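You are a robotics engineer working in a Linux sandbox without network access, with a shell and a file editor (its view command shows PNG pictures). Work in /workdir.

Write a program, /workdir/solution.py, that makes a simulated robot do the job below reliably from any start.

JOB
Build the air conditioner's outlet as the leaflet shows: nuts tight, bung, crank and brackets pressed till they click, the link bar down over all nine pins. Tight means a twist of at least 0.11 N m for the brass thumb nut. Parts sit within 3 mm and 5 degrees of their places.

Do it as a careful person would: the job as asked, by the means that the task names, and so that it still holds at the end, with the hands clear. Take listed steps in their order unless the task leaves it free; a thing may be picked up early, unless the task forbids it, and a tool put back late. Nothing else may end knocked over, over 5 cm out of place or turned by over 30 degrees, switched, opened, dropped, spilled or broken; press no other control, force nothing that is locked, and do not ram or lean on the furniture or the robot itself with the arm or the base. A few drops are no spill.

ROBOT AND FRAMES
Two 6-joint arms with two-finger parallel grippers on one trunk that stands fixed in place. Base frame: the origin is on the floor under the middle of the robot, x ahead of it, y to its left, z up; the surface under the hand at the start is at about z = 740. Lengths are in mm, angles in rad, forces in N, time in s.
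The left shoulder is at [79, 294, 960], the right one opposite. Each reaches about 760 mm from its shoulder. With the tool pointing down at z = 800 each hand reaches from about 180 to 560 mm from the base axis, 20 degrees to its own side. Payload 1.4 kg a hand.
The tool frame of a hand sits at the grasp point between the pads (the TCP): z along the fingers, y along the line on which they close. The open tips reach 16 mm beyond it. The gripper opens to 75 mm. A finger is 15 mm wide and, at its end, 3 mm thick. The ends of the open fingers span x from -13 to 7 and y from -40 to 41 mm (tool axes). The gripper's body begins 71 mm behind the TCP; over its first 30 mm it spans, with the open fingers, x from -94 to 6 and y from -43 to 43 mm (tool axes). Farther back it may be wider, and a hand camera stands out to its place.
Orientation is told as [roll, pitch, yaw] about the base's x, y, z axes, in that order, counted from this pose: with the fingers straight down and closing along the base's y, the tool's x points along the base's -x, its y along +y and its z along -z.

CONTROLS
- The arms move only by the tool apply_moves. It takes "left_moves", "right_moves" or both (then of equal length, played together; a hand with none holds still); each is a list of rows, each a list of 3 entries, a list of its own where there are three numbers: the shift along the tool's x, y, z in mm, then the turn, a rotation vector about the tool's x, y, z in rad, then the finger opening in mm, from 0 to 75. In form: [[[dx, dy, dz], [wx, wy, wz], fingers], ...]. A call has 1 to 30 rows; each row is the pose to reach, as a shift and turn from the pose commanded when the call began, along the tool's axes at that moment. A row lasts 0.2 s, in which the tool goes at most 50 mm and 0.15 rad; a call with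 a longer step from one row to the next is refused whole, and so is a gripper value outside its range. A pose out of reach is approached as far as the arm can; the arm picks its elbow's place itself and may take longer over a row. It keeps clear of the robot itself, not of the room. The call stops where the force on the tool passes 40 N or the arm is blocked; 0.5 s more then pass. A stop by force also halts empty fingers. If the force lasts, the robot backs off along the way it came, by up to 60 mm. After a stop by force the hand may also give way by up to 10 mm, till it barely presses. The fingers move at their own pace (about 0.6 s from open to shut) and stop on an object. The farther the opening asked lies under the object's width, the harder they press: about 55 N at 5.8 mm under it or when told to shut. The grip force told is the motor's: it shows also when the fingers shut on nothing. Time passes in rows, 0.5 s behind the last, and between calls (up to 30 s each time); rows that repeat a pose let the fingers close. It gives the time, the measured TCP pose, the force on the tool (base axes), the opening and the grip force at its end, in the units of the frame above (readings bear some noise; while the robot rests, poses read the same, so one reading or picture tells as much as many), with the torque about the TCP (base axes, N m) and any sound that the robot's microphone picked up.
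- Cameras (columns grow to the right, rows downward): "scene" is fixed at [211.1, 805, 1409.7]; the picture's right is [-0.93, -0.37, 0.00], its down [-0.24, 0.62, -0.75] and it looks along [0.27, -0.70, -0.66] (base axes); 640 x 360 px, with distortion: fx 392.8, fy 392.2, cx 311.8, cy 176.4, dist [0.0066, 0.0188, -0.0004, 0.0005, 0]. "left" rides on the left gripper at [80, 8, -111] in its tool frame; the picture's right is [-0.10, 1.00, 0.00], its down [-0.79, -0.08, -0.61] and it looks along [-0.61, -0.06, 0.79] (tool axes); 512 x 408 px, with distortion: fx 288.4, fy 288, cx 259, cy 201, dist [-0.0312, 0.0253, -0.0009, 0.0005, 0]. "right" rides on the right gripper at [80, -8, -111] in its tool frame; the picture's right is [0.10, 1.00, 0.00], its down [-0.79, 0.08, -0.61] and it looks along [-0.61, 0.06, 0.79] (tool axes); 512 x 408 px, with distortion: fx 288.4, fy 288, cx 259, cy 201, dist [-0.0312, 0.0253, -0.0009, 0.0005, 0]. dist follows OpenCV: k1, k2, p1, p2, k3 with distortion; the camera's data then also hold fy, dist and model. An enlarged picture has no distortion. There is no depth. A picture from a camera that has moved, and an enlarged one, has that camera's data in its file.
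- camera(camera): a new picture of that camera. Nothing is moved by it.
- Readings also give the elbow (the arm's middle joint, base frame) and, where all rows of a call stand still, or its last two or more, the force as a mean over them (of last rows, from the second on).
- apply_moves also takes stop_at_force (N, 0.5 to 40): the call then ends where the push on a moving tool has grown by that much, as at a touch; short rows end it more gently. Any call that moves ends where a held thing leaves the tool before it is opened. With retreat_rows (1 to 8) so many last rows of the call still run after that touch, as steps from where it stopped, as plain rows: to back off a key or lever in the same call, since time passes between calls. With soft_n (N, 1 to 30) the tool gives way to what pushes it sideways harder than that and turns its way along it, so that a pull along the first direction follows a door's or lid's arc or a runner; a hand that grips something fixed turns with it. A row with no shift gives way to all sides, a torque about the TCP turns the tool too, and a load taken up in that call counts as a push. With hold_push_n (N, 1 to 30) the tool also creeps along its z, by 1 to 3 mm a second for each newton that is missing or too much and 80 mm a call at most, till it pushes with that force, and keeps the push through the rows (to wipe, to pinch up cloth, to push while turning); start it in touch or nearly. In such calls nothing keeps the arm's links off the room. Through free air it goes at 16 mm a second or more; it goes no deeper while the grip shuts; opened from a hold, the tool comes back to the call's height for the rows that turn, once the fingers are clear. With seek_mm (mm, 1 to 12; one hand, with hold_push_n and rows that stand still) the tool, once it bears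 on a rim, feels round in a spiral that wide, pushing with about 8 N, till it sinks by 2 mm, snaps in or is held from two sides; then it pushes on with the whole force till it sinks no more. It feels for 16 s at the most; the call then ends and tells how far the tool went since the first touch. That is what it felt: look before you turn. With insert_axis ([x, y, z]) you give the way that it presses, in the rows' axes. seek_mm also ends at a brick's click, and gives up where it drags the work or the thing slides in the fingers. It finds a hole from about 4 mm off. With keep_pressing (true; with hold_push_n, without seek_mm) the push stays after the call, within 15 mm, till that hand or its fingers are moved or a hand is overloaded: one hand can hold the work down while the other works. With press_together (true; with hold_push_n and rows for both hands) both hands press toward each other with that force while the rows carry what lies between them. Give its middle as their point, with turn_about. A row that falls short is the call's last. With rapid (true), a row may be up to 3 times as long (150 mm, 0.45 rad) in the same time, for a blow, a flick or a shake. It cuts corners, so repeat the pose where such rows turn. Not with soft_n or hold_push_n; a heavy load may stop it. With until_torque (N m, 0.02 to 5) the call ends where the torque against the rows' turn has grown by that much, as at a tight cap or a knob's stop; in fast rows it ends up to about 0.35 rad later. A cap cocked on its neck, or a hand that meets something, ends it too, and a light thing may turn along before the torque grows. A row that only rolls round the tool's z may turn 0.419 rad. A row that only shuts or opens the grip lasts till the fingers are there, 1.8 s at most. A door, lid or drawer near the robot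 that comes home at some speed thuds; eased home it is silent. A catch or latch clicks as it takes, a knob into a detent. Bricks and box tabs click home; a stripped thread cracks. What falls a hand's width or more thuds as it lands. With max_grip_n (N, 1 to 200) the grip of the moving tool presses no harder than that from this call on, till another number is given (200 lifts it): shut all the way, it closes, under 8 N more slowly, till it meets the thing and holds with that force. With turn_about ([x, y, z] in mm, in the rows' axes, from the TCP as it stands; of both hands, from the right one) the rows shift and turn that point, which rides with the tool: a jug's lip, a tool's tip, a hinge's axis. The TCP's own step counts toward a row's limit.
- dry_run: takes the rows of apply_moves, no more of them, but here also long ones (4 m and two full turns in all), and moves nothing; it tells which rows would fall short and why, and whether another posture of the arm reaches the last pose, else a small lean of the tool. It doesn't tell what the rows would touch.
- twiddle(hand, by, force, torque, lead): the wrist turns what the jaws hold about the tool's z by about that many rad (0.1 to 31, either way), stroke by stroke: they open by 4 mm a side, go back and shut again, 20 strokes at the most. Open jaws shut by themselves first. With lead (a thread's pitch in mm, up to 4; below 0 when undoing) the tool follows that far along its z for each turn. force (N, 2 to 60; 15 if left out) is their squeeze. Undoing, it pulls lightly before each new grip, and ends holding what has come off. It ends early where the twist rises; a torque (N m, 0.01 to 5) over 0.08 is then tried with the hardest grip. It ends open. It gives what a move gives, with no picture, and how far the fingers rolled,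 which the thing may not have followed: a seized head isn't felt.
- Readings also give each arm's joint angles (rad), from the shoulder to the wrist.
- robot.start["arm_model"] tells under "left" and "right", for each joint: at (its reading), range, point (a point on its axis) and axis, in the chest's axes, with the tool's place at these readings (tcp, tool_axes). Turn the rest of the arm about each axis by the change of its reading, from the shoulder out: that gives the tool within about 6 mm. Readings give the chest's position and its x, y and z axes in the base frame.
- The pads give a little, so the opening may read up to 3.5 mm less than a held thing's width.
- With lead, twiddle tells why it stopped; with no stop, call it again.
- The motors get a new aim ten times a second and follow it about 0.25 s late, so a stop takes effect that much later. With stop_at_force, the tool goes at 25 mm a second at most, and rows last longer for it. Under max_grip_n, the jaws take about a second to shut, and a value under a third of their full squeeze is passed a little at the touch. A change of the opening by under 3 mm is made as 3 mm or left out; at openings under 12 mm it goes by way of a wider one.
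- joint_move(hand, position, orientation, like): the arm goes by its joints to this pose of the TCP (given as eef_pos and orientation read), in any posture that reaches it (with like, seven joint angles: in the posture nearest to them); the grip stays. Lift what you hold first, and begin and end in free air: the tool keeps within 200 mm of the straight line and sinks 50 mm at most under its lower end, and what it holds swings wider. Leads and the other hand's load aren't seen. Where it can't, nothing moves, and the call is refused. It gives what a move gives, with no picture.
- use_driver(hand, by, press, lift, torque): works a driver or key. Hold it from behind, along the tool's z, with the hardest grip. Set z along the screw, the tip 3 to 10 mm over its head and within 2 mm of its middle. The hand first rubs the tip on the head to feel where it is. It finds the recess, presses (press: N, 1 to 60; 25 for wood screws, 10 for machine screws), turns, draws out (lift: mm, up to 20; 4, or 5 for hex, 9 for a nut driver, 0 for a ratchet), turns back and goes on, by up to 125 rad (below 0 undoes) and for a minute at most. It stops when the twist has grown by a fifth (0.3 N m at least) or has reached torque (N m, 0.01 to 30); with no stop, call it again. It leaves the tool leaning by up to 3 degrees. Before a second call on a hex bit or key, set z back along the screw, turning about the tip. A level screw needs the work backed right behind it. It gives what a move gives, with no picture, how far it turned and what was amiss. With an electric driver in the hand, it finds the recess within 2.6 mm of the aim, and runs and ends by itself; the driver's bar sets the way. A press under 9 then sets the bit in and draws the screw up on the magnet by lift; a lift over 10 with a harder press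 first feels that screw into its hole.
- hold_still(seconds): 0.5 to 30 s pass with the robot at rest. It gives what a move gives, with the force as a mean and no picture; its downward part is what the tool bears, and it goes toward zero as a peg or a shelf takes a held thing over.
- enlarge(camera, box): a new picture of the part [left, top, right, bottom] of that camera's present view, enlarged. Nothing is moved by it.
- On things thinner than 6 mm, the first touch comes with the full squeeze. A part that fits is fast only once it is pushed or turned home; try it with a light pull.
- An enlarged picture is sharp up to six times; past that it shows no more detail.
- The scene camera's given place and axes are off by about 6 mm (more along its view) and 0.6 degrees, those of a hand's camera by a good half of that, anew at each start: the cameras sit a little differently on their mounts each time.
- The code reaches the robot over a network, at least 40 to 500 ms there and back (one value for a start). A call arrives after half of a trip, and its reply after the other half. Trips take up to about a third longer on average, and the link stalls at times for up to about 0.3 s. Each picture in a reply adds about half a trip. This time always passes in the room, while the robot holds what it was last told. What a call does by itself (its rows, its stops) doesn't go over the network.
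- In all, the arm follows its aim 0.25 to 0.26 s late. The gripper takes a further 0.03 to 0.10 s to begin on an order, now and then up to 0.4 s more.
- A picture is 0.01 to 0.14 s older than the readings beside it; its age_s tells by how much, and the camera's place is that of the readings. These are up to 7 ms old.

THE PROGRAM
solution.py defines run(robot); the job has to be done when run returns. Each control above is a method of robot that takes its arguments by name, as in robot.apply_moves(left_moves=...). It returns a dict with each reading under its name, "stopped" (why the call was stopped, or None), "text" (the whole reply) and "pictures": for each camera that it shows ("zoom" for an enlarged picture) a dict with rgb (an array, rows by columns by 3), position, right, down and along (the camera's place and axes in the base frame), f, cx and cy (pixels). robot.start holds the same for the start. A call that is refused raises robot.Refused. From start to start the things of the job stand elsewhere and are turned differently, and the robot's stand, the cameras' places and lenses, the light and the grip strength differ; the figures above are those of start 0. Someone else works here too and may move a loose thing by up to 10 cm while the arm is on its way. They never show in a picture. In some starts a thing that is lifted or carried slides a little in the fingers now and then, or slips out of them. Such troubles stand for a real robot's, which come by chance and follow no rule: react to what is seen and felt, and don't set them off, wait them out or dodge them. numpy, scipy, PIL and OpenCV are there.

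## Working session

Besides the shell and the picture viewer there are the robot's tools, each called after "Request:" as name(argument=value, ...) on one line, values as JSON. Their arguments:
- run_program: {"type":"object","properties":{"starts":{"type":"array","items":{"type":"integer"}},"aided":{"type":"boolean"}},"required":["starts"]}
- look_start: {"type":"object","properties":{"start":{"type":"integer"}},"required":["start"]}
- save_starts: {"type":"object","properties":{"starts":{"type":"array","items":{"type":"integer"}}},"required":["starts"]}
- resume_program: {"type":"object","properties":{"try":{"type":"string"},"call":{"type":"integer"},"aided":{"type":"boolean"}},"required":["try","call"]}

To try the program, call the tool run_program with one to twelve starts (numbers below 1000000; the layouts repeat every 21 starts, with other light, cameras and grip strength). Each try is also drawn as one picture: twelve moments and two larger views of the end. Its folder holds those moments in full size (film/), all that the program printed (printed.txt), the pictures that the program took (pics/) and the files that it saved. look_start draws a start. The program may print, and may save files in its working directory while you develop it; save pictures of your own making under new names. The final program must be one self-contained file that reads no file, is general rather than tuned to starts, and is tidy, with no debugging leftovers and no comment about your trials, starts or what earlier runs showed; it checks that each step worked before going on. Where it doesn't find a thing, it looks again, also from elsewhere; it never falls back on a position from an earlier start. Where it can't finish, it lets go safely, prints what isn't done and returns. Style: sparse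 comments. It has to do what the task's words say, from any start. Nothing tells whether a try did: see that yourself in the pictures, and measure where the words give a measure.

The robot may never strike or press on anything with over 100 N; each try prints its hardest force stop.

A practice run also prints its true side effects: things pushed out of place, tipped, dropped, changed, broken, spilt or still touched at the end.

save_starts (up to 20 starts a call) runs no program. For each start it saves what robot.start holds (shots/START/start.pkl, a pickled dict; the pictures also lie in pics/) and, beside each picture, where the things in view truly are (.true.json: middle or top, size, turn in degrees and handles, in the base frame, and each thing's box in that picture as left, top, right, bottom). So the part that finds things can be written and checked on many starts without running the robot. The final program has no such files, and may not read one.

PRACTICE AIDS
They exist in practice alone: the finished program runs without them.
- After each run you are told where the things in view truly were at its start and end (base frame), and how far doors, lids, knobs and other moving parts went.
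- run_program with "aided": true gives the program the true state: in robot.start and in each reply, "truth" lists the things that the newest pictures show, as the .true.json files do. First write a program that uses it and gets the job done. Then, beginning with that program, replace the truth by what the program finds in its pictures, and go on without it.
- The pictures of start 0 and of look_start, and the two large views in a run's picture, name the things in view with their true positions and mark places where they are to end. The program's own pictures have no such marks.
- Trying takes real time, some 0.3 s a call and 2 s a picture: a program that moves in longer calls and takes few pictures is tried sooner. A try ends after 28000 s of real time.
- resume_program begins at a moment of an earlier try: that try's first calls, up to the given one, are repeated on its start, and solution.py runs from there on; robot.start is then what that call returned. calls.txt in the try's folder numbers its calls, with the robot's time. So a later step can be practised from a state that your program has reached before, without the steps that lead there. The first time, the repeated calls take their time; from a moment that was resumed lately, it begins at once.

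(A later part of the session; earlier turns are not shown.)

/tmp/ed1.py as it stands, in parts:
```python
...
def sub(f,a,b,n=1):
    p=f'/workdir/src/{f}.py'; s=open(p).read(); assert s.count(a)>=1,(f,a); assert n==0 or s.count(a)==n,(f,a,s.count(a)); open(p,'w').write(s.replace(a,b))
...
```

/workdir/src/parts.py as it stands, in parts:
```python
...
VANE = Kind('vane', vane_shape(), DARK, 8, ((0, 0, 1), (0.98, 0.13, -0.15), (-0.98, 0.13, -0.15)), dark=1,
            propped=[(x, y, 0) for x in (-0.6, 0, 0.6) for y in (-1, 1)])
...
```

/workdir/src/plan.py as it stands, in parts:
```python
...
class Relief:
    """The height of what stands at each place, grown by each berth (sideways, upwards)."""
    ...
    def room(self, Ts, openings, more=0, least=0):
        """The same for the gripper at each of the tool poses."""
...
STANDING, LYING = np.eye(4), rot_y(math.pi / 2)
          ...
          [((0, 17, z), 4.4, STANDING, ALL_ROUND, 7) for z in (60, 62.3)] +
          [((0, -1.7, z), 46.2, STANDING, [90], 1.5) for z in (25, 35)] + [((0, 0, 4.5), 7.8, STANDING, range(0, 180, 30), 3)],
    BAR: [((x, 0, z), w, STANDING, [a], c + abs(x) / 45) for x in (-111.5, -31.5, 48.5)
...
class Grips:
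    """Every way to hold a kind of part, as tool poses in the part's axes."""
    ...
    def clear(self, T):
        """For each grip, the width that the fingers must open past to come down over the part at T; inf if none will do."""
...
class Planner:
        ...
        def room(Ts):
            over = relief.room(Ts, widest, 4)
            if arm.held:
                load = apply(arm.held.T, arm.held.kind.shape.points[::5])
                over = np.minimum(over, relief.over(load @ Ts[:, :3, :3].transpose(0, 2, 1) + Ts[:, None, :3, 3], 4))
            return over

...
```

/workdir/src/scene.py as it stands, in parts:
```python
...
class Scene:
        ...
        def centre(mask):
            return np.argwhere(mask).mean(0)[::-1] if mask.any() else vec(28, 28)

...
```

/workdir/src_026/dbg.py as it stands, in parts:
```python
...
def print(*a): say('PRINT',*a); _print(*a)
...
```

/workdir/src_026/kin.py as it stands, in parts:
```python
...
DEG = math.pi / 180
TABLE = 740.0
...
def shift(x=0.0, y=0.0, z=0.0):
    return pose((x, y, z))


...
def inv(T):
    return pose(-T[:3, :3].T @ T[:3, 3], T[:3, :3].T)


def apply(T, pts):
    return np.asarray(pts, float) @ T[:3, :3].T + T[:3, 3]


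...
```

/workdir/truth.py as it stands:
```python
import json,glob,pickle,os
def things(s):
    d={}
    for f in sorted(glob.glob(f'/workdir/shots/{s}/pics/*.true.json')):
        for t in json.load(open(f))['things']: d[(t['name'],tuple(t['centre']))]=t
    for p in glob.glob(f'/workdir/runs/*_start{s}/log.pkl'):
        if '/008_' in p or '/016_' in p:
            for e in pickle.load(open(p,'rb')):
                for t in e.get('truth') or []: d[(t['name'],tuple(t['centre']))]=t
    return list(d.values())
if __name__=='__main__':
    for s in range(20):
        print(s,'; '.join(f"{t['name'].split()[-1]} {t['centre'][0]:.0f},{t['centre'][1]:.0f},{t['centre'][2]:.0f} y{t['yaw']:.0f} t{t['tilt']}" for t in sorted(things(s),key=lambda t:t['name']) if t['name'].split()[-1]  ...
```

```bash
cd /workdir; cat t_why.py; echo -----; cat t_w.py; echo -----; cat t_plan.py; echo ----; cat mk.sh; echo ----; cat src/e1.py; echo ----; cat src/dbg.py; cat /tmp/ed1.py
```

```text
from t_plan import *
K={k.name:k for k in KINDS}
def dump(f):
    x,things,bare,strange,outline,goal=pickle.load(open(f,'rb')); B=Belief(startof(runof(0))); B.x=x; S=Scene(B); S.bare,S.strange,S.outline=bare,strange,outline
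    for n,T,seat,it in things:
        t=Thing(K[n],T); t.seat=seat; S.things.append(t)
        if it: thing=t
        if seat is None and (it or t.kind not in SMALL): B.put(t,T,(1,)*6)
    S.base=S.all(BASE)[0]; return S,thing,goal
def why(P,t,T):
    rel=P.relief(t); g=P.grips(t.kind); like=likenesses(t.kind); out=[]
    for hand in SIDE:
        if shoulder_distance(hand,T[:3,3])>800: continue
        Ts,cl,w=[],[],[]
        for Sm in like:
            c=g.clear(T@Sm); k=c<np.inf; Ts+=list(T@Sm@g.G[k]); cl+=list(c[k]); w+=list(g.width[k])
        Ts,cl,w=map(np.array,(Ts,cl,w))
        if not len(Ts): out.append('noclear'); continue
        e=P.reach(hand,Ts); r=np.minimum(rel.room(Ts,cl+4.5),rel.room(Ts,w)); a=P.allowed(hand,Ts,cl+14)
        out.append('%s r%.0f n%d reach%d room%d both%d allowed%d bestroom%.1f bestease%.2f'%(hand[0],shoulder_distance(hand,T[:3,3]),len(Ts),(e>.045).sum(),(r>0).sum(),((e>.045)&(r>0)).sum(),((e>.045)&(r>0)&a).sum(),r[e>.045].max(initial=-99),e[r>0].max(initial=-9)))
    return ' | '.join(out)
def pic(P,t,T,name,half=150):
    rel=P.relief(t); h=np.clip((rel.height-TABLE)*4+40,0,255).astype(np.uint8); im=cv2.cvtColor(h,cv2.COLOR_GRAY2BGR); im[~P.spread(rel,P.scene.table())&(h==40)]=(60,0,0)
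    for r in t.kind.shape.solids: cv2.polylines(im,[cv2.convexHull(np.int32((apply(T,np.vstack(r))[:,:2]-rel.low)[:,::-1]))],True,(0,0,255),1)
    for hd in SIDE: cv2.line(im,tuple(np.int32(root(hd)[:2]-rel.low)[::-1].tolist()),tuple(np.int32(T[:2,3]-rel.low)[::-1].tolist()),(0,120,0),1)
    i,j=np.int32(T[:2,3]-rel.low); im=np.pad(im,((200,200),(200,200),(0,0)))[200+i-half:200+i+half,200+j-half:200+j+half][::-1,::-1].copy(); cv2.putText(im,name,(2,12),0,.45,(0,255,255),1); return im
if __name__=='__main__':
    ims=[]
    for s,k,p in ((2,BRACKET,(773,-267)),(3,BRACKET,(764,-384)),(7,CRANK,(605,-376)),(10,NUT,(226,-405)),(11,CRANK,(319,-305)),(14,BRACKET,(642,80)),(17,NUT,(438,-233)),(19,BRACKET,(652,7))):
        S=scene(s); P=Planner(S); P.grips=GR.get; t=min(S.all(k),key=lambda t:np.linalg.norm(t.T[:2,3]-p)); T=upright(k,t.T); print(s,k.name,T[:3,3].round(),T[2,:3].round(1),why(P,t,T)); ims.append(pic(P,t,T,f'{s} {k.name}'))
    for f in ('20/nogrip54','29/nogrip260','26/nogrip891','37/nogrip728'):
        S,t,g=dump(f'runs/024_start{f}.pkl'); P=Planner(S); P.grips=GR.get; T=upright(t.kind,t.T); print(f,t.kind.name,T[:3,3].round(),T[2,:3].round(1),why(P,t,T),'\n    goal',why(P,t,S.base.T@g)); ims.append(pic(P,t,T,f))
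    cv2.imwrite('v/a.jpg',np.vstack([np.hstack(ims[i:i+4]) for i in range(0,12,4)]))
-----
from off import *
G=Grips(VANE); rel=Relief([])
for rest in VANE.rests[1:]:
    T=shift(400,200,TABLE)@rest; c=G.clear(T); k=np.flatnonzero(c<np.inf); Ts=T@G.G[k]
    r=np.minimum(rel.room(Ts,c[k]+6),rel.room(Ts,G.width[k]))
    print('heights',[apply(T,p)[2].round(1)-TABLE for p in ((0,0,4.5),(0,21.3,20),(0,-24.85,20),(0,21.3,35),(0,-24.85,35),(0,17,60))])
    for i in np.argsort(-r)[:40]:
        g=G.G[k[i]]; print(G.centre[k[i]].round(),G.width[k[i]].round(1),'room %.1f'%r[i],'tilt now %.0f'%(math.acos(-Ts[i][2,2])/DEG),'cam-down' if Ts[i][2,0]<0 else 'toe-down','tilt upright %.0f'%(math.acos(-g[2,2])/DEG),'cost',G.cost[k[i]].round(1))
    break
-----
from off import *
def scene(s):
    B=Belief(startof(runof(s))); S=Scene(B); K={k.name:k for k in KINDS}
    for n,T in pickle.load(open(f'v/scene{s}.pkl','rb')):
        if n in K: t=Thing(K[n],T); S.things.append(t); B.put(t,T,(1,)*6)
        else: setattr(S,n,T)
    FIX={3:(NUT,(507,-401,740),100),7:(NUT,(435,-279,740),200),19:(BUNG,(497,-248,744),0),10:(NUT,(242,-399,755),None),12:(NUT,(542,-150,755),None),6:(NUT,(391,-251,740),None)}
    if s in FIX:
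        k,p,yaw=FIX[s]; t=min(S.all(k),key=lambda t:np.linalg.norm(t.T[:3,3]-p)); t.T=pose(p)@(k.rests[0] if yaw is None else rot_z(yaw*DEG)@k.rests[1])
    for t in S.things:
        if t.kind in SMALL and abs(t.T[2,2])>.98: t.T=shift(*t.T[:3,3])@rot_z(heading(t.T))@(np.eye(4) if t.T[2,2]>0 else rot_x(math.pi))
        if t.kind in SMALL:
            r=min(t.kind.rests,key=lambda r:np.linalg.norm(r[2,:3]-upright(t.kind,t.T)[2,:3])); t.T=upright(t.kind,t.T); d=t.T@inv(r); t.T=pose(d[:3,3])@rot_z(heading(d))@r
            low=apply(t.T,t.kind.shape.corners)[:,2].min(); fl=min((f for f,_ in S.floors(t.middle())),key=lambda f:abs(f-low)); t.T=raised(t.T,fl-low)
        if t.kind in(BAR,LOUVRE): t.T=shift(*t.T[:2,3],758)@rot_z(heading(t.T))
    S.base=S.all(BASE)[0]; return S
def tilt(T): return math.acos(min(1,-T[2,2]))/DEG
def one(s):
    S=scene(s); P=Planner(S); P.grips=GR.get; out=[]; t0=time.time()
    def slide(far):
        plan=P.haul(far)
        if plan is None: return 'NOHAUL%d'%far
        with P.drawn_in(far): Ts=[(t,t.T) for t in S.things]
        for t,T in Ts: t.T=T
        return 'SLIDE(%d,%s,t%.0f,w%d)'%(far,plan[0][0],tilt(S.base.T@plan[1]),plan[2])
    far=P.late_shortfall(32)
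    if far: out.append(slide(far+8))
    for kind,seats,entry in STEPS:
        for i,seat in enumerate(seats):
            goal=Site(seat,S.base,entry,0); L=S.loose(kind)
            if not L: out.append(kind.name+' NONE'); continue
            c=[P.leg(t,goal,detours=False) for t in L] if len(L)>1 else [None]
            t=min(zip(L,c),key=lambda tc:(tc[1].cost if tc[1] else 50)+gap(tc[0].T,P.world(goal))[0]/500-100*(tc[0].middle()[0]>S.base.T[0,3] and abs(apply(inv(S.base.T),tc[0].middle())[0])<205))[0]; txt=kind.name[:3]+':'
            for n in range(7):
                leg=P.leg(t,goal,seats[i+1:])
                if leg is None:
                    far=P.shortfall(t,goal)
                    if far: txt+=slide(far+8)+' '; continue
                    plan=P.pull(t,P.shifts(t))
                    if plan is None: txt+='FAIL(@%s)'%t.T[:3,3].round(); break
                    txt+='DRAG(%s,t%.0f,%d,%d) '%(plan[0][0],tilt(plan[1]),*plan[2][:2]); t.T=pose(plan[2])@t.T
                    continue
                A=t.T@leg.G; t.T=P.world(leg.site)@leg.onto; txt+='%s%.0f/%.0f%s '%(leg.hand[0],tilt(A),tilt(t.T@leg.G),('p' if kind is VANE and 4<leg.width<9 else 'w' if kind in (VANE,BAR) and leg.width>20 else '')+('T' if kind is VANE and not leg.site.entry else ''))
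                if leg.site is goal: break
            t.seat=seat; out.append(txt.strip().replace(' ',','))
    return f'{s} {time.time()-t0:.0f}s '+' '.join(out).replace(' van:',' ')
t0=time.time(); GR={k:Grips(k) for k in HOLDS}
if __name__=='__main__':
    from multiprocessing import Pool
    cv2.setNumThreads(1)
    for r in Pool(2).imap(one,[int(a) for a in sys.argv[1:]] or range(20)): print(r,flush=True)
----
#!/bin/bash
# ./mk.sh "{start:[steps]}"  -> debug build
python - "$1" <<'P'
import pickle,sys
only=eval(sys.argv[1] or '{}')
tab=[(pickle.load(open(f'/workdir/shots/{s%21}/start.pkl','rb')),v) for s,v in only.items()]
tab=[(st['left_eef_pos']+st['right_eef_pos'],v) for st,v in tab]
src=''.join(open(f'/workdir/src/{f}.py').read() for f in ('kin see parts belief arm scene plan job dbg '+__import__('os').environ.get('X','')).split())
if tab: src+=f"\ndef ONLY(st):\n    d,v=min(((np.abs(np.array(p)-(list(st['left_eef_pos'])+list(st['right_eef_pos']))).max(),v) for p,v in {tab}),key=lambda x:x[0])\n    return v if d<12 else None\n"
open('/workdir/solution.py','w').write(src)
P
python -m pyflakes solution.py 2>/dev/null; python -c "import ast;ast.parse(open('/workdir/solution.py').read())"
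----

def EXPERIMENT(J,mode):
    _N['limit']=150
    LOG=[]
    def lash():
        J.use(None); J.survey(True); base=J.scene.base
        for hand in SIDE:
            p=apply(base.T,(0,13,15)); p=min((apply(base.T,(x,13,15)) for x in (-160,160)),key=lambda p:shoulder_distance(hand,p))
            arm=J.approach(hand,p); hand=arm.hand
            r=unit((arm.read[:3,3]-root(hand))*(1,1,0)); t=np.cross(UP,r); home=arm.sent
            pts=p+45*AXES
            J.sight(arm,base); J.scene.see(arm.look(pts,3),base)
            def rec(name):
                v=arm.look(pts,3)
                with J.belief.trial():
                    J.belief.loosen(base,(3,3,1.5,.2,.2,.3),p); T0=base.T
                    J.scene.paint(v); f=J.belief.match(v,base)
                d=p-apply(f.T@inv(T0),p); m=(arm.read-home)[:3,3]; c=(arm.sent-home)[:3,3]
                say('lash',hand,name,'cmd t%.1f z%.1f'%(c@t,c[2]),'read t%.1f r%.1f z%.1f'%(m@t,m@r,m[2]),'dev t%.2f r%.2f z%.2f'%(d@t,d@r,d[2]),'sc%.2f'%f.score,'F t%.1f r%.1f'%(arm.force@t,arm.force@r),'R%.0f'%shoulder_distance(hand,p))
            at=lambda a,z=0,b=0: pose(t*a+UP*z+r*b)@home
            if mode=='lashA':
                for a in [1,2,3,4,5,6,5,4,3,2,1,0,-1,-2,-3,-2,-1,0,1]: arm.play([at(a)]+arm.stir(at(a),3)); rec('step')
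                for i in range(8): arm.play(arm.stir(at(1),6)); rec('stir')
            else:
                for s in (1,-1,1,-1):
                    arm.play([at(-6*s,8)]*3); arm.play([at(-a*s,8) for a in (5,4,3,2,1,0)]+arm.stir(at(0,8),3)); rec('from%d'%s)
                    arm.play([at(0,z) for z in (6.5,5,3.5,2,.5)]+arm.stir(at(0,0),3)); rec('down')
                    arm.play([at(0,z) for z in (3,6,8)]+arm.stir(at(0,8),3)); rec('up')
                    arm.play([at(0,8,2)]+arm.stir(at(0,8,2),6)); rec('radial')
                    arm.play([at(s*1,8,2)]+arm.stir(at(s*1,8,2),6)); rec('on')
                    arm.play([at(0,8,2)]+arm.stir(at(0,8,2),6)); rec('back')
    if mode.startswith('lash'): J.run=lash; return
    place0=J.place; rng=np.random.default_rng(1); left=[1]
    def place(arm,site,onto):
        thing,kind,entry=arm.held,arm.held.kind,site.entry
        if site.anchor is not J.scene.base or kind.name not in mode or not left[0]: return place0(arm,site,onto)
        left[0]-=1
        goal=lambda rise=0.,n=(0,0): J.planner.world(site)@shift(*n,rise)@onto
        aim=lambda *a: goal(*a)@inv(thing.T)
        J.travel(arm,raised(aim(),entry+25)); J.sight(arm,site.anchor); J.watch(arm,site.anchor,goal())
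        for variant,off in [('peck',0),('seek',1.8),('spiral',1.3),('peck',0),('seek',1.8),('spiral',1.3),('peck',0),('seek',0),('spiral',0),('peck',0),('seek',2.5),('spiral',0)]:
            a=rng.uniform(0,6.28); n=off*vec(math.cos(a),math.sin(a))
            J.hover(arm,aim(entry+3,n)); J.watch(arm,site.anchor,goal()); b0=site.anchor.T
            if variant=='peck': arm.line(aim(entry-4,n),1.5,3)
            if variant=='spiral':
                k=np.arange(24); rr=.6+1.6*k/23
                arm.play([arm.aim(aim(entry+1.5,n))]+[arm.aim(aim(entry+.5-3*i/23,n+r*vec(math.cos(i*math.pi/3),math.sin(i*math.pi/3)))) for i,r in zip(k,rr)]+[arm.aim(aim(entry-z,n)) for z in (3,3.5,4,4.1,4)])
            if variant=='seek':
                arm.line(aim(entry+.5,n),1.5,2); _N['press']=1
                try: arm.play([arm.sent]*3,hold_push_n=6,seek_mm=4,insert_axis=(arm.pose()[:3,:3].T@-UP).tolist())
                except Exception as e: say('REFUSED',str(e)[:300])
                arm.sent,arm.doubt=arm.read,4*SCATTER; _N['press']=0
            with J.belief.trial():
                J.belief.loosen(site.anchor,(3,3,3,1,1,1),goal()[:3,3]); J.watch(arm,site.anchor,goal())
                m=_misfit(kind,arm.pose()@thing.T,goal()); d=(arm.pose()@thing.T-goal())[:2,3]
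            J.go(arm,aim(entry+6),3,1); J.sight(arm,site.anchor)
            say('TRIAL',kind.name,variant,off,'IN' if m[1]<entry-2.2 else 'out','depth%.1f'%(entry-m[1]),d,'base moved',(site.anchor.T-b0)[:2,3],'tilt%.0f'%(tilt(arm.pose())/DEG))
        return place0(arm,site,onto)
    J.place=place
----


# ---- debug
import time as _time, traceback as _tb, pickle as _pk
np.set_printoptions(precision=1,suppress=True,linewidth=200)
_OUT=open('out.txt','w'); _N=dict(pic=0,t=0,call=0,job=None); _print=print
def say(*a): _print('%4.0f c%d'%(_N['t'],_N['call']),*a,file=_OUT,flush=True)
def print(*a): say('PRINT',*a); _print(*a)
def _p(T): return '%s y%.0f t%.0f'%(T[:3,3],heading(T)/DEG,tilt(T)/DEG)
def _wrap(cls,name,before=None,after=None):
    f=getattr(cls,name)
    def g(*a,**k):
        if before: before(*a,**k)
        r=f(*a,**k)
        if after: after(r,*a,**k)
        return r
    setattr(cls,name,g)
def _note(r,arm,reply):
    _N['t']=reply['time']; _N['call']+=reply is not arm.robot.start
    ex=[l[:150] for l in reply['text'].split('\n') if not l.startswith(('left_','right_','chest','time','left joints','right joints','stops so far','picture','Picture')) and reply is not arm.robot.start]
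    if ex or _N.get('press'): say('    !',arm.hand[0],'F',arm.force,'M',np.array(reply[arm.hand+'_ft_torque']).round(2).tolist(),'z%.1f'%arm.pose()[2,3],'w',arm.width,*ex)
_wrap(Arm,'note',None,_note)
class _TimeUp(BaseException): pass
def _look(v,arm,*a,**k):
    _N['pic']+=1; _N['call']+=1; v.n=_N['pic']; v.items=[]
    if v.n>_N.get('limit',900): raise _TimeUp()
_FITS=[]
_wrap(Arm,'look',None,_look)
def _snap(v):
    im=(255*(v.raw[:,:,::-1]/255.)**.75).astype(np.uint8)
    for uv,good in v.items:
        for p in uv[::2]: cv2.circle(im,tuple(np.round(p*8).astype(int)),5,(0,255,0) if good else (0,0,255),-1,cv2.LINE_AA,3)
    cv2.putText(im,str(v.n),(4,400),0,.6,(0,255,255),1); cv2.imwrite('v%03d.jpg'%v.n,im,[cv2.IMWRITE_JPEG_QUALITY,80])
def _see(f,S,v,t,least=.55,slip=None):
    if _N.get('quiet') or least==0: return
    T=v.T@inv(S.belief.mount(v.hand))@t.T if t.held else t.T
    _C=inv(v.T); _FITS.append(dict(n=v.n,kind=t.kind.name,held=t.held,C=_C@(v.T@inv(S.belief.mount(v.hand))@f.T if t.held else f.T),cam=v.T,mount=S.belief.mount(v.hand),hand=v.hand,opening=v.opening,score=f.score,amount=f.amount,good=f.good,
        screens=[(next((k.name for k in KINDS if k.shape is s),'beam'),_C@To) for s,To in (() if t.held else S.screens(v,t,T))]))
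    v.items.append((edge_points(t.kind.shape,v,T,screens=() if t.held else S.screens(v,t,T))[1],f.good)); _snap(v)
    say('    v%d'%v.n,'held' if t.held else 'see',t.kind.name,'%.2f/%d s%.0f'%(f.score,f.amount,f.surprise),f.update[2]/MM_DEG,'' if f.good else 'BAD')
_wrap(Scene,'see',None,_see)
def _study(r,S,V):
    _N['quiet']=0
    for t in S.things: say('  thing',t.kind.name,_p(t.T),'w%.2f'%t.worth)
_wrap(Scene,'study',lambda *a:_N.update(quiet=1),_study)
_wrap(Scene,'examine',None,lambda r,S,v,t:say('  examine',t.kind.name,r,_p(t.T),'w%.2f'%t.worth))
_wrap(Scene,'forget',lambda S,t:say('  forget',t.kind.name,_p(t.T)))
_wrap(Belief,'match_fingers',None,lambda r,B,h,V:say('fingers',h,r,B.x[B.part(h,B.MOUNT)]/MM_DEG))
_wrap(Job,'fit',lambda J,t:say('FIT',t.kind.name,t.seat[:3,3],'cpu%.0f'%_time.process_time()),lambda r,J,t:say('FITTED',t.kind.name,'base',_p(J.scene.base.T)))
_wrap(Job,'carry',lambda J,t,l,*_:say(' carry',t.kind.name,l.hand,'w%.1f cost%.1f'%(l.width,l.cost),'from',_p(t.T@l.G),'to',_p(J.planner.world(l.site)@l.onto@l.G),l.site.anchor.kind.name if l.site.anchor else 'table'))
_wrap(Job,'place',lambda J,a,s,o:say(' place w',a.width,a.reply[a.hand+'_grip_force']),lambda r,J,a,s,o:say(' placed F',a.force))
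_wrap(Job,'release',lambda J,a,c:say('   release w',a.width))
_wrap(Job,'pick',None,lambda r,J,a,t,l:say(' picked inhand',log(t.T@l.G)/MM_DEG))
_wrap(Arm,'trim',lambda a:say('      trim',(a.spun(a.read,a.ahead-a.lead)-a.sent)[:3,3],'%.1f'%(gap(a.read,a.sent)[1]/DEG)))
_wrap(Job,'read_seat',None,lambda r,J,a,t,g:say(' measure',t.kind.name,*([None] if r is None else (r[:3,3],Rotation.from_matrix(r[:3,:3]).as_euler('zyx',True)[::-1])),'ray',unit(apply(inv(J.scene.base.T)@a.pose(),(80,0,-111))-g[:3,3])*10,'base',J.scene.base.T[:2,3],'%.1f'%(heading(J.scene.base.T)/DEG)))
_wrap(Planner,'stroke',None,lambda r,*a:say(' stroke',r))
_wrap(Arm,'press',lambda *a:_N.update(press=1),lambda *a:_N.update(press=0))
_wrap(Job,'put_down',lambda *a:say(' put_back'))
_wrap(Planner,'refuges',None,lambda r,P,*a:say(' refuges',[(_p(P.world(l.site)),l.site.entry,round(l.cost,1)) for l in r]))
_wrap(Planner,'haul',None,lambda r,P,far:say(' haul',far,r and (r[0],_p(P.scene.base.T@r[1]),r[2])))
_wrap(Job,'slide',lambda *a:_N.update(press=1),lambda *a:_N.update(press=0))
_wrap(Job,'survey',lambda *a:_N.update(press=0))
_wrap(Job,'watch',None,lambda r,J,a,an,g,*_:say('     at',(a.pose()@a.held.T-g)[:3,3],Rotation.from_matrix((a.pose()@a.held.T@inv(g))[:3,:3]).as_rotvec()/DEG,'F',a.force))
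_misfit=misfit
def misfit(k,T,g):
    r=_misfit(k,T,g); say('   misfit',np.array(r)); return r
_play=Arm.play
def _pl(a,poses,opening=None,**how):
    r=_play(a,poses,opening,**how)
    if 'until_torque' in how: say('   turn',how,r,len(poses),'F',a.force,'M',a.reply[a.hand+'_ft_torque'],'w',a.width,a.reply[a.hand+'_grip_force'],'yaw%.0f'%(heading(a.pose()@DOWN)/DEG))
    return r
Arm.play=_pl
def run(robot):
    J=_N['job']=Job(robot)
    only=ONLY(robot.start) if 'ONLY' in globals() else None
    if only and isinstance(only[0],str): EXPERIMENT(J,only[0]); only=only[1:]
    if only:
        keep=[id(z) for i in only for z in STEPS[i][1]]; fit0=J.fit; J.fit=lambda t: fit0(t) if id(t.seat) in keep else True; rc=J.recheck; J.recheck=lambda k: rc(k) if {4,5,6}<=set(only) else True
    fit1=J.fit
    def fit2(t):
        try: fit1(t)
        except Trouble:
            if t.kind not in (BUNG,NUT,BRACKET): raise
            print('SKIPPED',t.kind.name)
    J.fit=fit2
    try: J.run()
    except _TimeUp: print('TIME UP')
    except Exception: say(_tb.format_exc()); _print(_tb.format_exc()[-300:])
    _pk.dump(_FITS,open('fits.pkl','wb')); say('scales',J.belief.x[84:]*100)
    say('END cpu%.0f'%_time.process_time())
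_leg=Planner.leg
_wrap(Planner,'shortfall',lambda *a:_N.update(nodump=1),lambda r,*a:(say(' shortfall',r),_N.update(nodump=0)))
_wrap(Planner,'pull',None,lambda r,P,t,m:say(' pull',t.kind.name,len(m),r and (r[0],_p(r[1]),r[2])))
_wrap(Job,'drag',lambda *a:_N.update(press=1),lambda *a:_N.update(press=0))
_wrap(Job,'search',lambda J,k:J.scene.missing(k) and say(' search',k.name),None)
def _lg(P,thing,goal,spare=(),detours=True,give=0):
    r=_leg(P,thing,goal,spare,detours,give)
    if r is None and detours and not _N.get('nodump'): _pk.dump((P.belief.x,[(t.kind.name,t.T,t.seat,t is thing) for t in P.scene.things],P.scene.bare,P.scene.strange,P.scene.outline,goal.T),open('nogrip%d.pkl'%_N['call'],'wb'))
    return r
Planner.leg=_lg
import re
def sub(f,a,b,n=1):
    p=f'/workdir/src/{f}.py'; s=open(p).read(); assert s.count(a)>=1,(f,a); assert n==0 or s.count(a)==n,(f,a,s.count(a)); open(p,'w').write(s.replace(a,b))
def cut(f,a,b,new=''):
    p=f'/workdir/src/{f}.py'; s=open(p).read(); i=s.index(a); j=s.index(b,i); open(p,'w').write(s[:i]+new+s[j:])
```

```bash
cd /workdir; python - <<'P'
exec(open('/tmp/ed1.py').read())
sub('plan',"""          [((0, -1.7, z), 46.2, STANDING, [90], 1.5) for z in (25, 35)] + [((0, 0, 4.5), 7.8, STANDING, range(0, 180, 30), 3)],""",
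"""          [((0, -1.7, z), 46.2, STANDING, [90], 1.5) for z in (25, 35)] + [((0, 0, 4.5), 7.8, STANDING, range(0, 180, 30), 3)] +
          [((x * s, -1.7, 23), 46.2, STANDING, [90 + 5 * s], 2 + x / 2) for s in (1, -1) for x in (-1.5, -0.5, 0.5, 1.5)],""")
P
cat > t_w.py <<'P'
from off import *
G=Grips(VANE); rel=Relief([]); print(len(G.G))
for rest in VANE.rests[1:2]:
    T=shift(400,200,TABLE)@rest; c=G.clear(T); k=np.flatnonzero((c<np.inf)&(G.width>30)); Ts=T@G.G[k]
    r=np.minimum(rel.room(Ts,c[k]+6),rel.room(Ts,G.width[k]))
    for i in np.argsort(np.arccos(-G.G[k][:,2,2])):
        if not -.5<r[i]<1.5: continue
        g=G.G[k[i]]; print(G.centre[k[i]].round(1),G.width[k[i]].round(1),'room %.1f'%r[i],'tilt now %.0f'%(math.acos(-Ts[i][2,2])/DEG),'cam-down' if Ts[i][2,0]<0 else 'toe-down','tilt upright %.0f'%(math.acos(-g[2,2])/DEG),'cost',G.cost[k[i]].round(1),'pad',apply(inv(g),G.centre[k[i]]).round(1))
P
python t_w.py | head -70
```

```text
4082
[ 1.5 -1.6 23. ] 46.2 room 0.2 tilt now 54 cam-down tilt upright 45 cost 3.0 pad [ 1.  -0.  12.5]
[-0.5 -1.8 23. ] 46.2 room 0.7 tilt now 54 cam-down tilt upright 45 cost 2.6 pad [ 3.  0. 14.]
[-1.5 -1.9 23. ] 46.2 room -0.3 tilt now 54 cam-down tilt upright 45 cost 2.0 pad [ 3.  0. 14.]
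[-0.5 -1.8 23. ] 46.2 room 0.8 tilt now 49 cam-down tilt upright 50 cost 2.6 pad [ 3.  0. 14.]
[ 1.5 -1.6 23. ] 46.2 room 0.3 tilt now 49 cam-down tilt upright 50 cost 3.0 pad [ 1.  -0.  12.5]
[-1.5 -1.9 23. ] 46.2 room -0.2 tilt now 49 cam-down tilt upright 50 cost 2.0 pad [ 3.  0. 14.]
[ 0.5 -1.7 23. ] 46.2 room -0.2 tilt now 39 cam-down tilt upright 60 cost 2.6 pad [ 1.  -0.  12.5]
[ 1.5 -1.6 23. ] 46.2 room 0.8 tilt now 39 cam-down tilt upright 60 cost 3.0 pad [ 1.  -0.  12.5]
[-0.5 -1.8 23. ] 46.2 room 1.2 tilt now 39 cam-down tilt upright 60 cost 2.6 pad [ 3.  0. 14.]
[-1.5 -1.9 23. ] 46.2 room 0.2 tilt now 39 cam-down tilt upright 60 cost 2.0 pad [ 3.  0. 14.]
[ 1.5 -1.6 23. ] 46.2 room -0.4 tilt now 34 toe-down tilt upright 65 cost 3.6 pad [ 3.  0. 14.]
[-1.5 -1.9 23. ] 46.2 room 0.5 tilt now 29 cam-down tilt upright 70 cost 2.0 pad [ 3.  0. 14.]
[ 0.5 -1.7 23. ] 46.2 room 0.1 tilt now 29 toe-down tilt upright 70 cost 3.0 pad [ 3. -0. 14.]
[ 0.5 -1.7 23. ] 46.2 room 0.2 tilt now 29 cam-down tilt upright 70 cost 2.6 pad [ 1.  -0.  12.5]
[ 0.5 -1.7 23. ] 46.2 room -0.2 tilt now 29 toe-down tilt upright 70 cost 2.6 pad [ 1.   0.  12.5]
[ 1.5 -1.6 23. ] 46.2 room 0.8 tilt now 29 toe-down tilt upright 70 cost 3.0 pad [ 1.   0.  12.5]
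[ 1.5 -1.6 23. ] 46.2 room 1.1 tilt now 29 toe-down tilt upright 70 cost 3.6 pad [ 3. -0. 14.]
[ 1.5 -1.6 23. ] 46.2 room 1.2 tilt now 29 cam-down tilt upright 70 cost 3.0 pad [ 1.  -0.  12.5]
[ 0.  -1.8 25. ] 46.2 room -0.5 tilt now 20 cam-down tilt upright 80 cost 2.3 pad [ 3.  0. 14.]
[ 0.5 -1.7 23. ] 46.2 room 0.7 tilt now 19 cam-down tilt upright 80 cost 2.6 pad [ 1.  -0.  12.5]
[-0.5 -1.8 23. ] 46.2 room -0.3 tilt now 19 cam-down tilt upright 80 cost 2.0 pad [ 1.  -0.  12.5]
[-1.5 -1.9 23. ] 46.2 room 0.8 tilt now 19 cam-down tilt upright 80 cost 2.0 pad [ 3.  0. 14.]
[-0.5 -1.8 23. ] 46.2 room -0.2 tilt now 19 toe-down tilt upright 80 cost 2.0 pad [ 1.   0.  12.5]
[ 0.5 -1.7 23. ] 46.2 room 0.8 tilt now 19 toe-down tilt upright 80 cost 2.6 pad [ 1.   0.  12.5]
[-0.5 -1.8 23. ] 46.2 room 0.6 tilt now 19 toe-down tilt upright 80 cost 2.6 pad [ 3.  0. 14.]
[-1.5 -1.9 23. ] 46.2 room -0.4 tilt now 19 toe-down tilt upright 80 cost 2.0 pad [ 3.  0. 14.]
[ 0.  -1.8 25. ] 46.2 room -0.1 tilt now 11 cam-down tilt upright 90 cost 2.3 pad [ 3.  0. 14.]
[-1.5 -1.9 23. ] 46.2 room 1.2 tilt now 9 cam-down tilt upright 90 cost 2.0 pad [ 3.  0. 14.]
[-0.5 -1.8 23. ] 46.2 room 0.4 tilt now 9 cam-down tilt upright 90 cost 2.0 pad [ 1.   0.  12.5]
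[ 0.5 -1.7 23. ] 46.2 room 1.3 tilt now 9 cam-down tilt upright 90 cost 2.6 pad [ 1.  -0.  12.5]
[ 0.5 -1.7 23. ] 46.2 room 1.4 tilt now 9 toe-down tilt upright 90 cost 2.6 pad [ 1.   0.  12.5]
[-1.5 -1.9 23. ] 46.2 room 0.6 tilt now 9 toe-down tilt upright 90 cost 2.0 pad [ 3.  0. 14.]
[-0.5 -1.8 23. ] 46.2 room 0.4 tilt now 9 toe-down tilt upright 90 cost 2.0 pad [ 1.   0.  12.5]
[-1.5 -1.9 23. ] 46.2 room -0.1 tilt now 3 toe-down tilt upright 100 cost 1.6 pad [ 1.   0.  12.5]
[ 0.  -1.8 25. ] 46.2 room 0.1 tilt now 8 toe-down tilt upright 100 cost 2.3 pad [ 3.  0. 14.]
[-1.5 -1.9 23. ] 46.2 room 1.4 tilt now 3 toe-down tilt upright 100 cost 2.0 pad [ 3.  0. 14.]
[-0.5 -1.8 23. ] 46.2 room 0.9 tilt now 3 toe-down tilt upright 100 cost 2.0 pad [ 1.   0.  12.5]
[-0.5 -1.8 23. ] 46.2 room 0.9 tilt now 3 cam-down tilt upright 100 cost 2.0 pad [ 1.   0.  12.5]
[-1.5 -1.9 23. ] 46.2 room 1.5 tilt now 3 cam-down tilt upright 100 cost 2.0 pad [ 3. -0. 14.]
[-1.5 -1.9 23. ] 46.2 room -0.1 tilt now 3 cam-down tilt upright 100 cost 1.6 pad [ 1.   0.  12.5]
[ 0.  -1.8 25. ] 46.2 room 0.2 tilt now 8 cam-down tilt upright 100 cost 2.3 pad [ 3.  0. 14.]
[-0.5 -1.8 23. ] 46.2 room 0.2 tilt now 12 cam-down tilt upright 110 cost 2.0 pad [ 1.   0.  12.5]
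[ 0.5 -1.7 23. ] 46.2 room 1.3 tilt now 12 toe-down tilt upright 110 cost 2.6 pad [ 1.   0.  12.5]
[ 0.  -1.8 25. ] 46.2 room -0.2 tilt now 14 cam-down tilt upright 110 cost 2.3 pad [ 3.  0. 14.]
[-1.5 -1.9 23. ] 46.2 room 1.1 tilt now 12 cam-down tilt upright 110 cost 2.0 pad [ 3.  0. 14.]
[ 0.5 -1.7 23. ] 46.2 room 1.2 tilt now 12 cam-down tilt upright 110 cost 2.6 pad [ 1.   0.  12.5]
[-0.5 -1.8 23. ] 46.2 room 1.3 tilt now 12 toe-down tilt upright 110 cost 2.6 pad [ 3.  0. 14.]
[-0.5 -1.8 23. ] 46.2 room 0.3 tilt now 12 toe-down tilt upright 110 cost 2.0 pad [ 1.   0.  12.5]
[-1.5 -1.9 23. ] 46.2 room 0.4 tilt now 12 toe-down tilt upright 110 cost 2.0 pad [ 3.  0. 14.]
[ 1.5 -1.6 23. ] 46.2 room 1.5 tilt now 22 toe-down tilt upright 120 cost 3.0 pad [ 1.   0.  12.5]
[ 0.5 -1.7 23. ] 46.2 room 1.2 tilt now 22 toe-down tilt upright 120 cost 3.0 pad [ 3. -0. 14.]
[-0.5 -1.8 23. ] 46.2 room 0.2 tilt now 22 toe-down tilt upright 120 cost 2.6 pad [ 3.  0. 14.]
[-0.5 -1.8 23. ] 46.2 room -0.5 tilt now 22 toe-down tilt upright 120 cost 2.0 pad [ 1.   0.  12.5]
[ 0.5 -1.7 23. ] 46.2 room 0.5 tilt now 22 toe-down tilt upright 120 cost 2.6 pad [ 1.   0.  12.5]
[-0.5 -1.8 23. ] 46.2 room -0.4 tilt now 22 cam-down tilt upright 120 cost 2.0 pad [ 1.   0.  12.5]
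[ 0.5 -1.7 23. ] 46.2 room 0.6 tilt now 22 cam-down tilt upright 120 cost 2.6 pad [ 1.   0.  12.5]
[-1.5 -1.9 23. ] 46.2 room 0.7 tilt now 22 cam-down tilt upright 120 cost 2.0 pad [ 3.  0. 14.]
[-1.5 -1.9 23. ] 46.2 room 0.5 tilt now 31 cam-down tilt upright 130 cost 2.0 pad [ 3. -0. 14.]
[ 0.5 -1.7 23. ] 46.2 room 0.1 tilt now 31 cam-down tilt upright 130 cost 2.6 pad [ 1.   0.  12.5]
[-0.5 -1.8 23. ] 46.2 room 1.4 tilt now 31 cam-down tilt upright 130 cost 2.6 pad [ 3.  0. 14.]
[ 0.5 -1.7 23. ] 46.2 room -0.5 tilt now 31 toe-down tilt upright 130 cost 2.6 pad [ 1.  -0.  12.5]
[ 0.5 -1.7 23. ] 46.2 room -0.2 tilt now 31 toe-down tilt upright 130 cost 3.0 pad [ 3.  0. 14.]
[ 1.5 -1.6 23. ] 46.2 room 0.8 tilt now 31 toe-down tilt upright 130 cost 3.6 pad [ 3.  0. 14.]
[ 1.5 -1.6 23. ] 46.2 room 0.5 tilt now 31 toe-down tilt upright 130 cost 3.0 pad [ 1.   0.  12.5]
[ 1.5 -1.6 23. ] 46.2 room 1.1 tilt now 31 cam-down tilt upright 130 cost 3.0 pad [ 1.   0.  12.5]
[-1.5 -1.9 23. ] 46.2 room 0.3 tilt now 36 cam-down tilt upright 135 cost 2.0 pad [ 3.  0. 14.]
[-0.5 -1.8 23. ] 46.2 room 1.3 tilt now 36 cam-down tilt upright 135 cost 2.6 pad [ 3.  0. 14.]
[ 1.5 -1.6 23. ] 46.2 room 0.9 tilt now 36 cam-down tilt upright 135 cost 3.0 pad [ 1.   0.  12.5]
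[ 0.5 -1.7 23. ] 46.2 room -0.1 tilt now 36 cam-down tilt upright 135 cost 2.6 pad [ 1.   0.  12.5]
```

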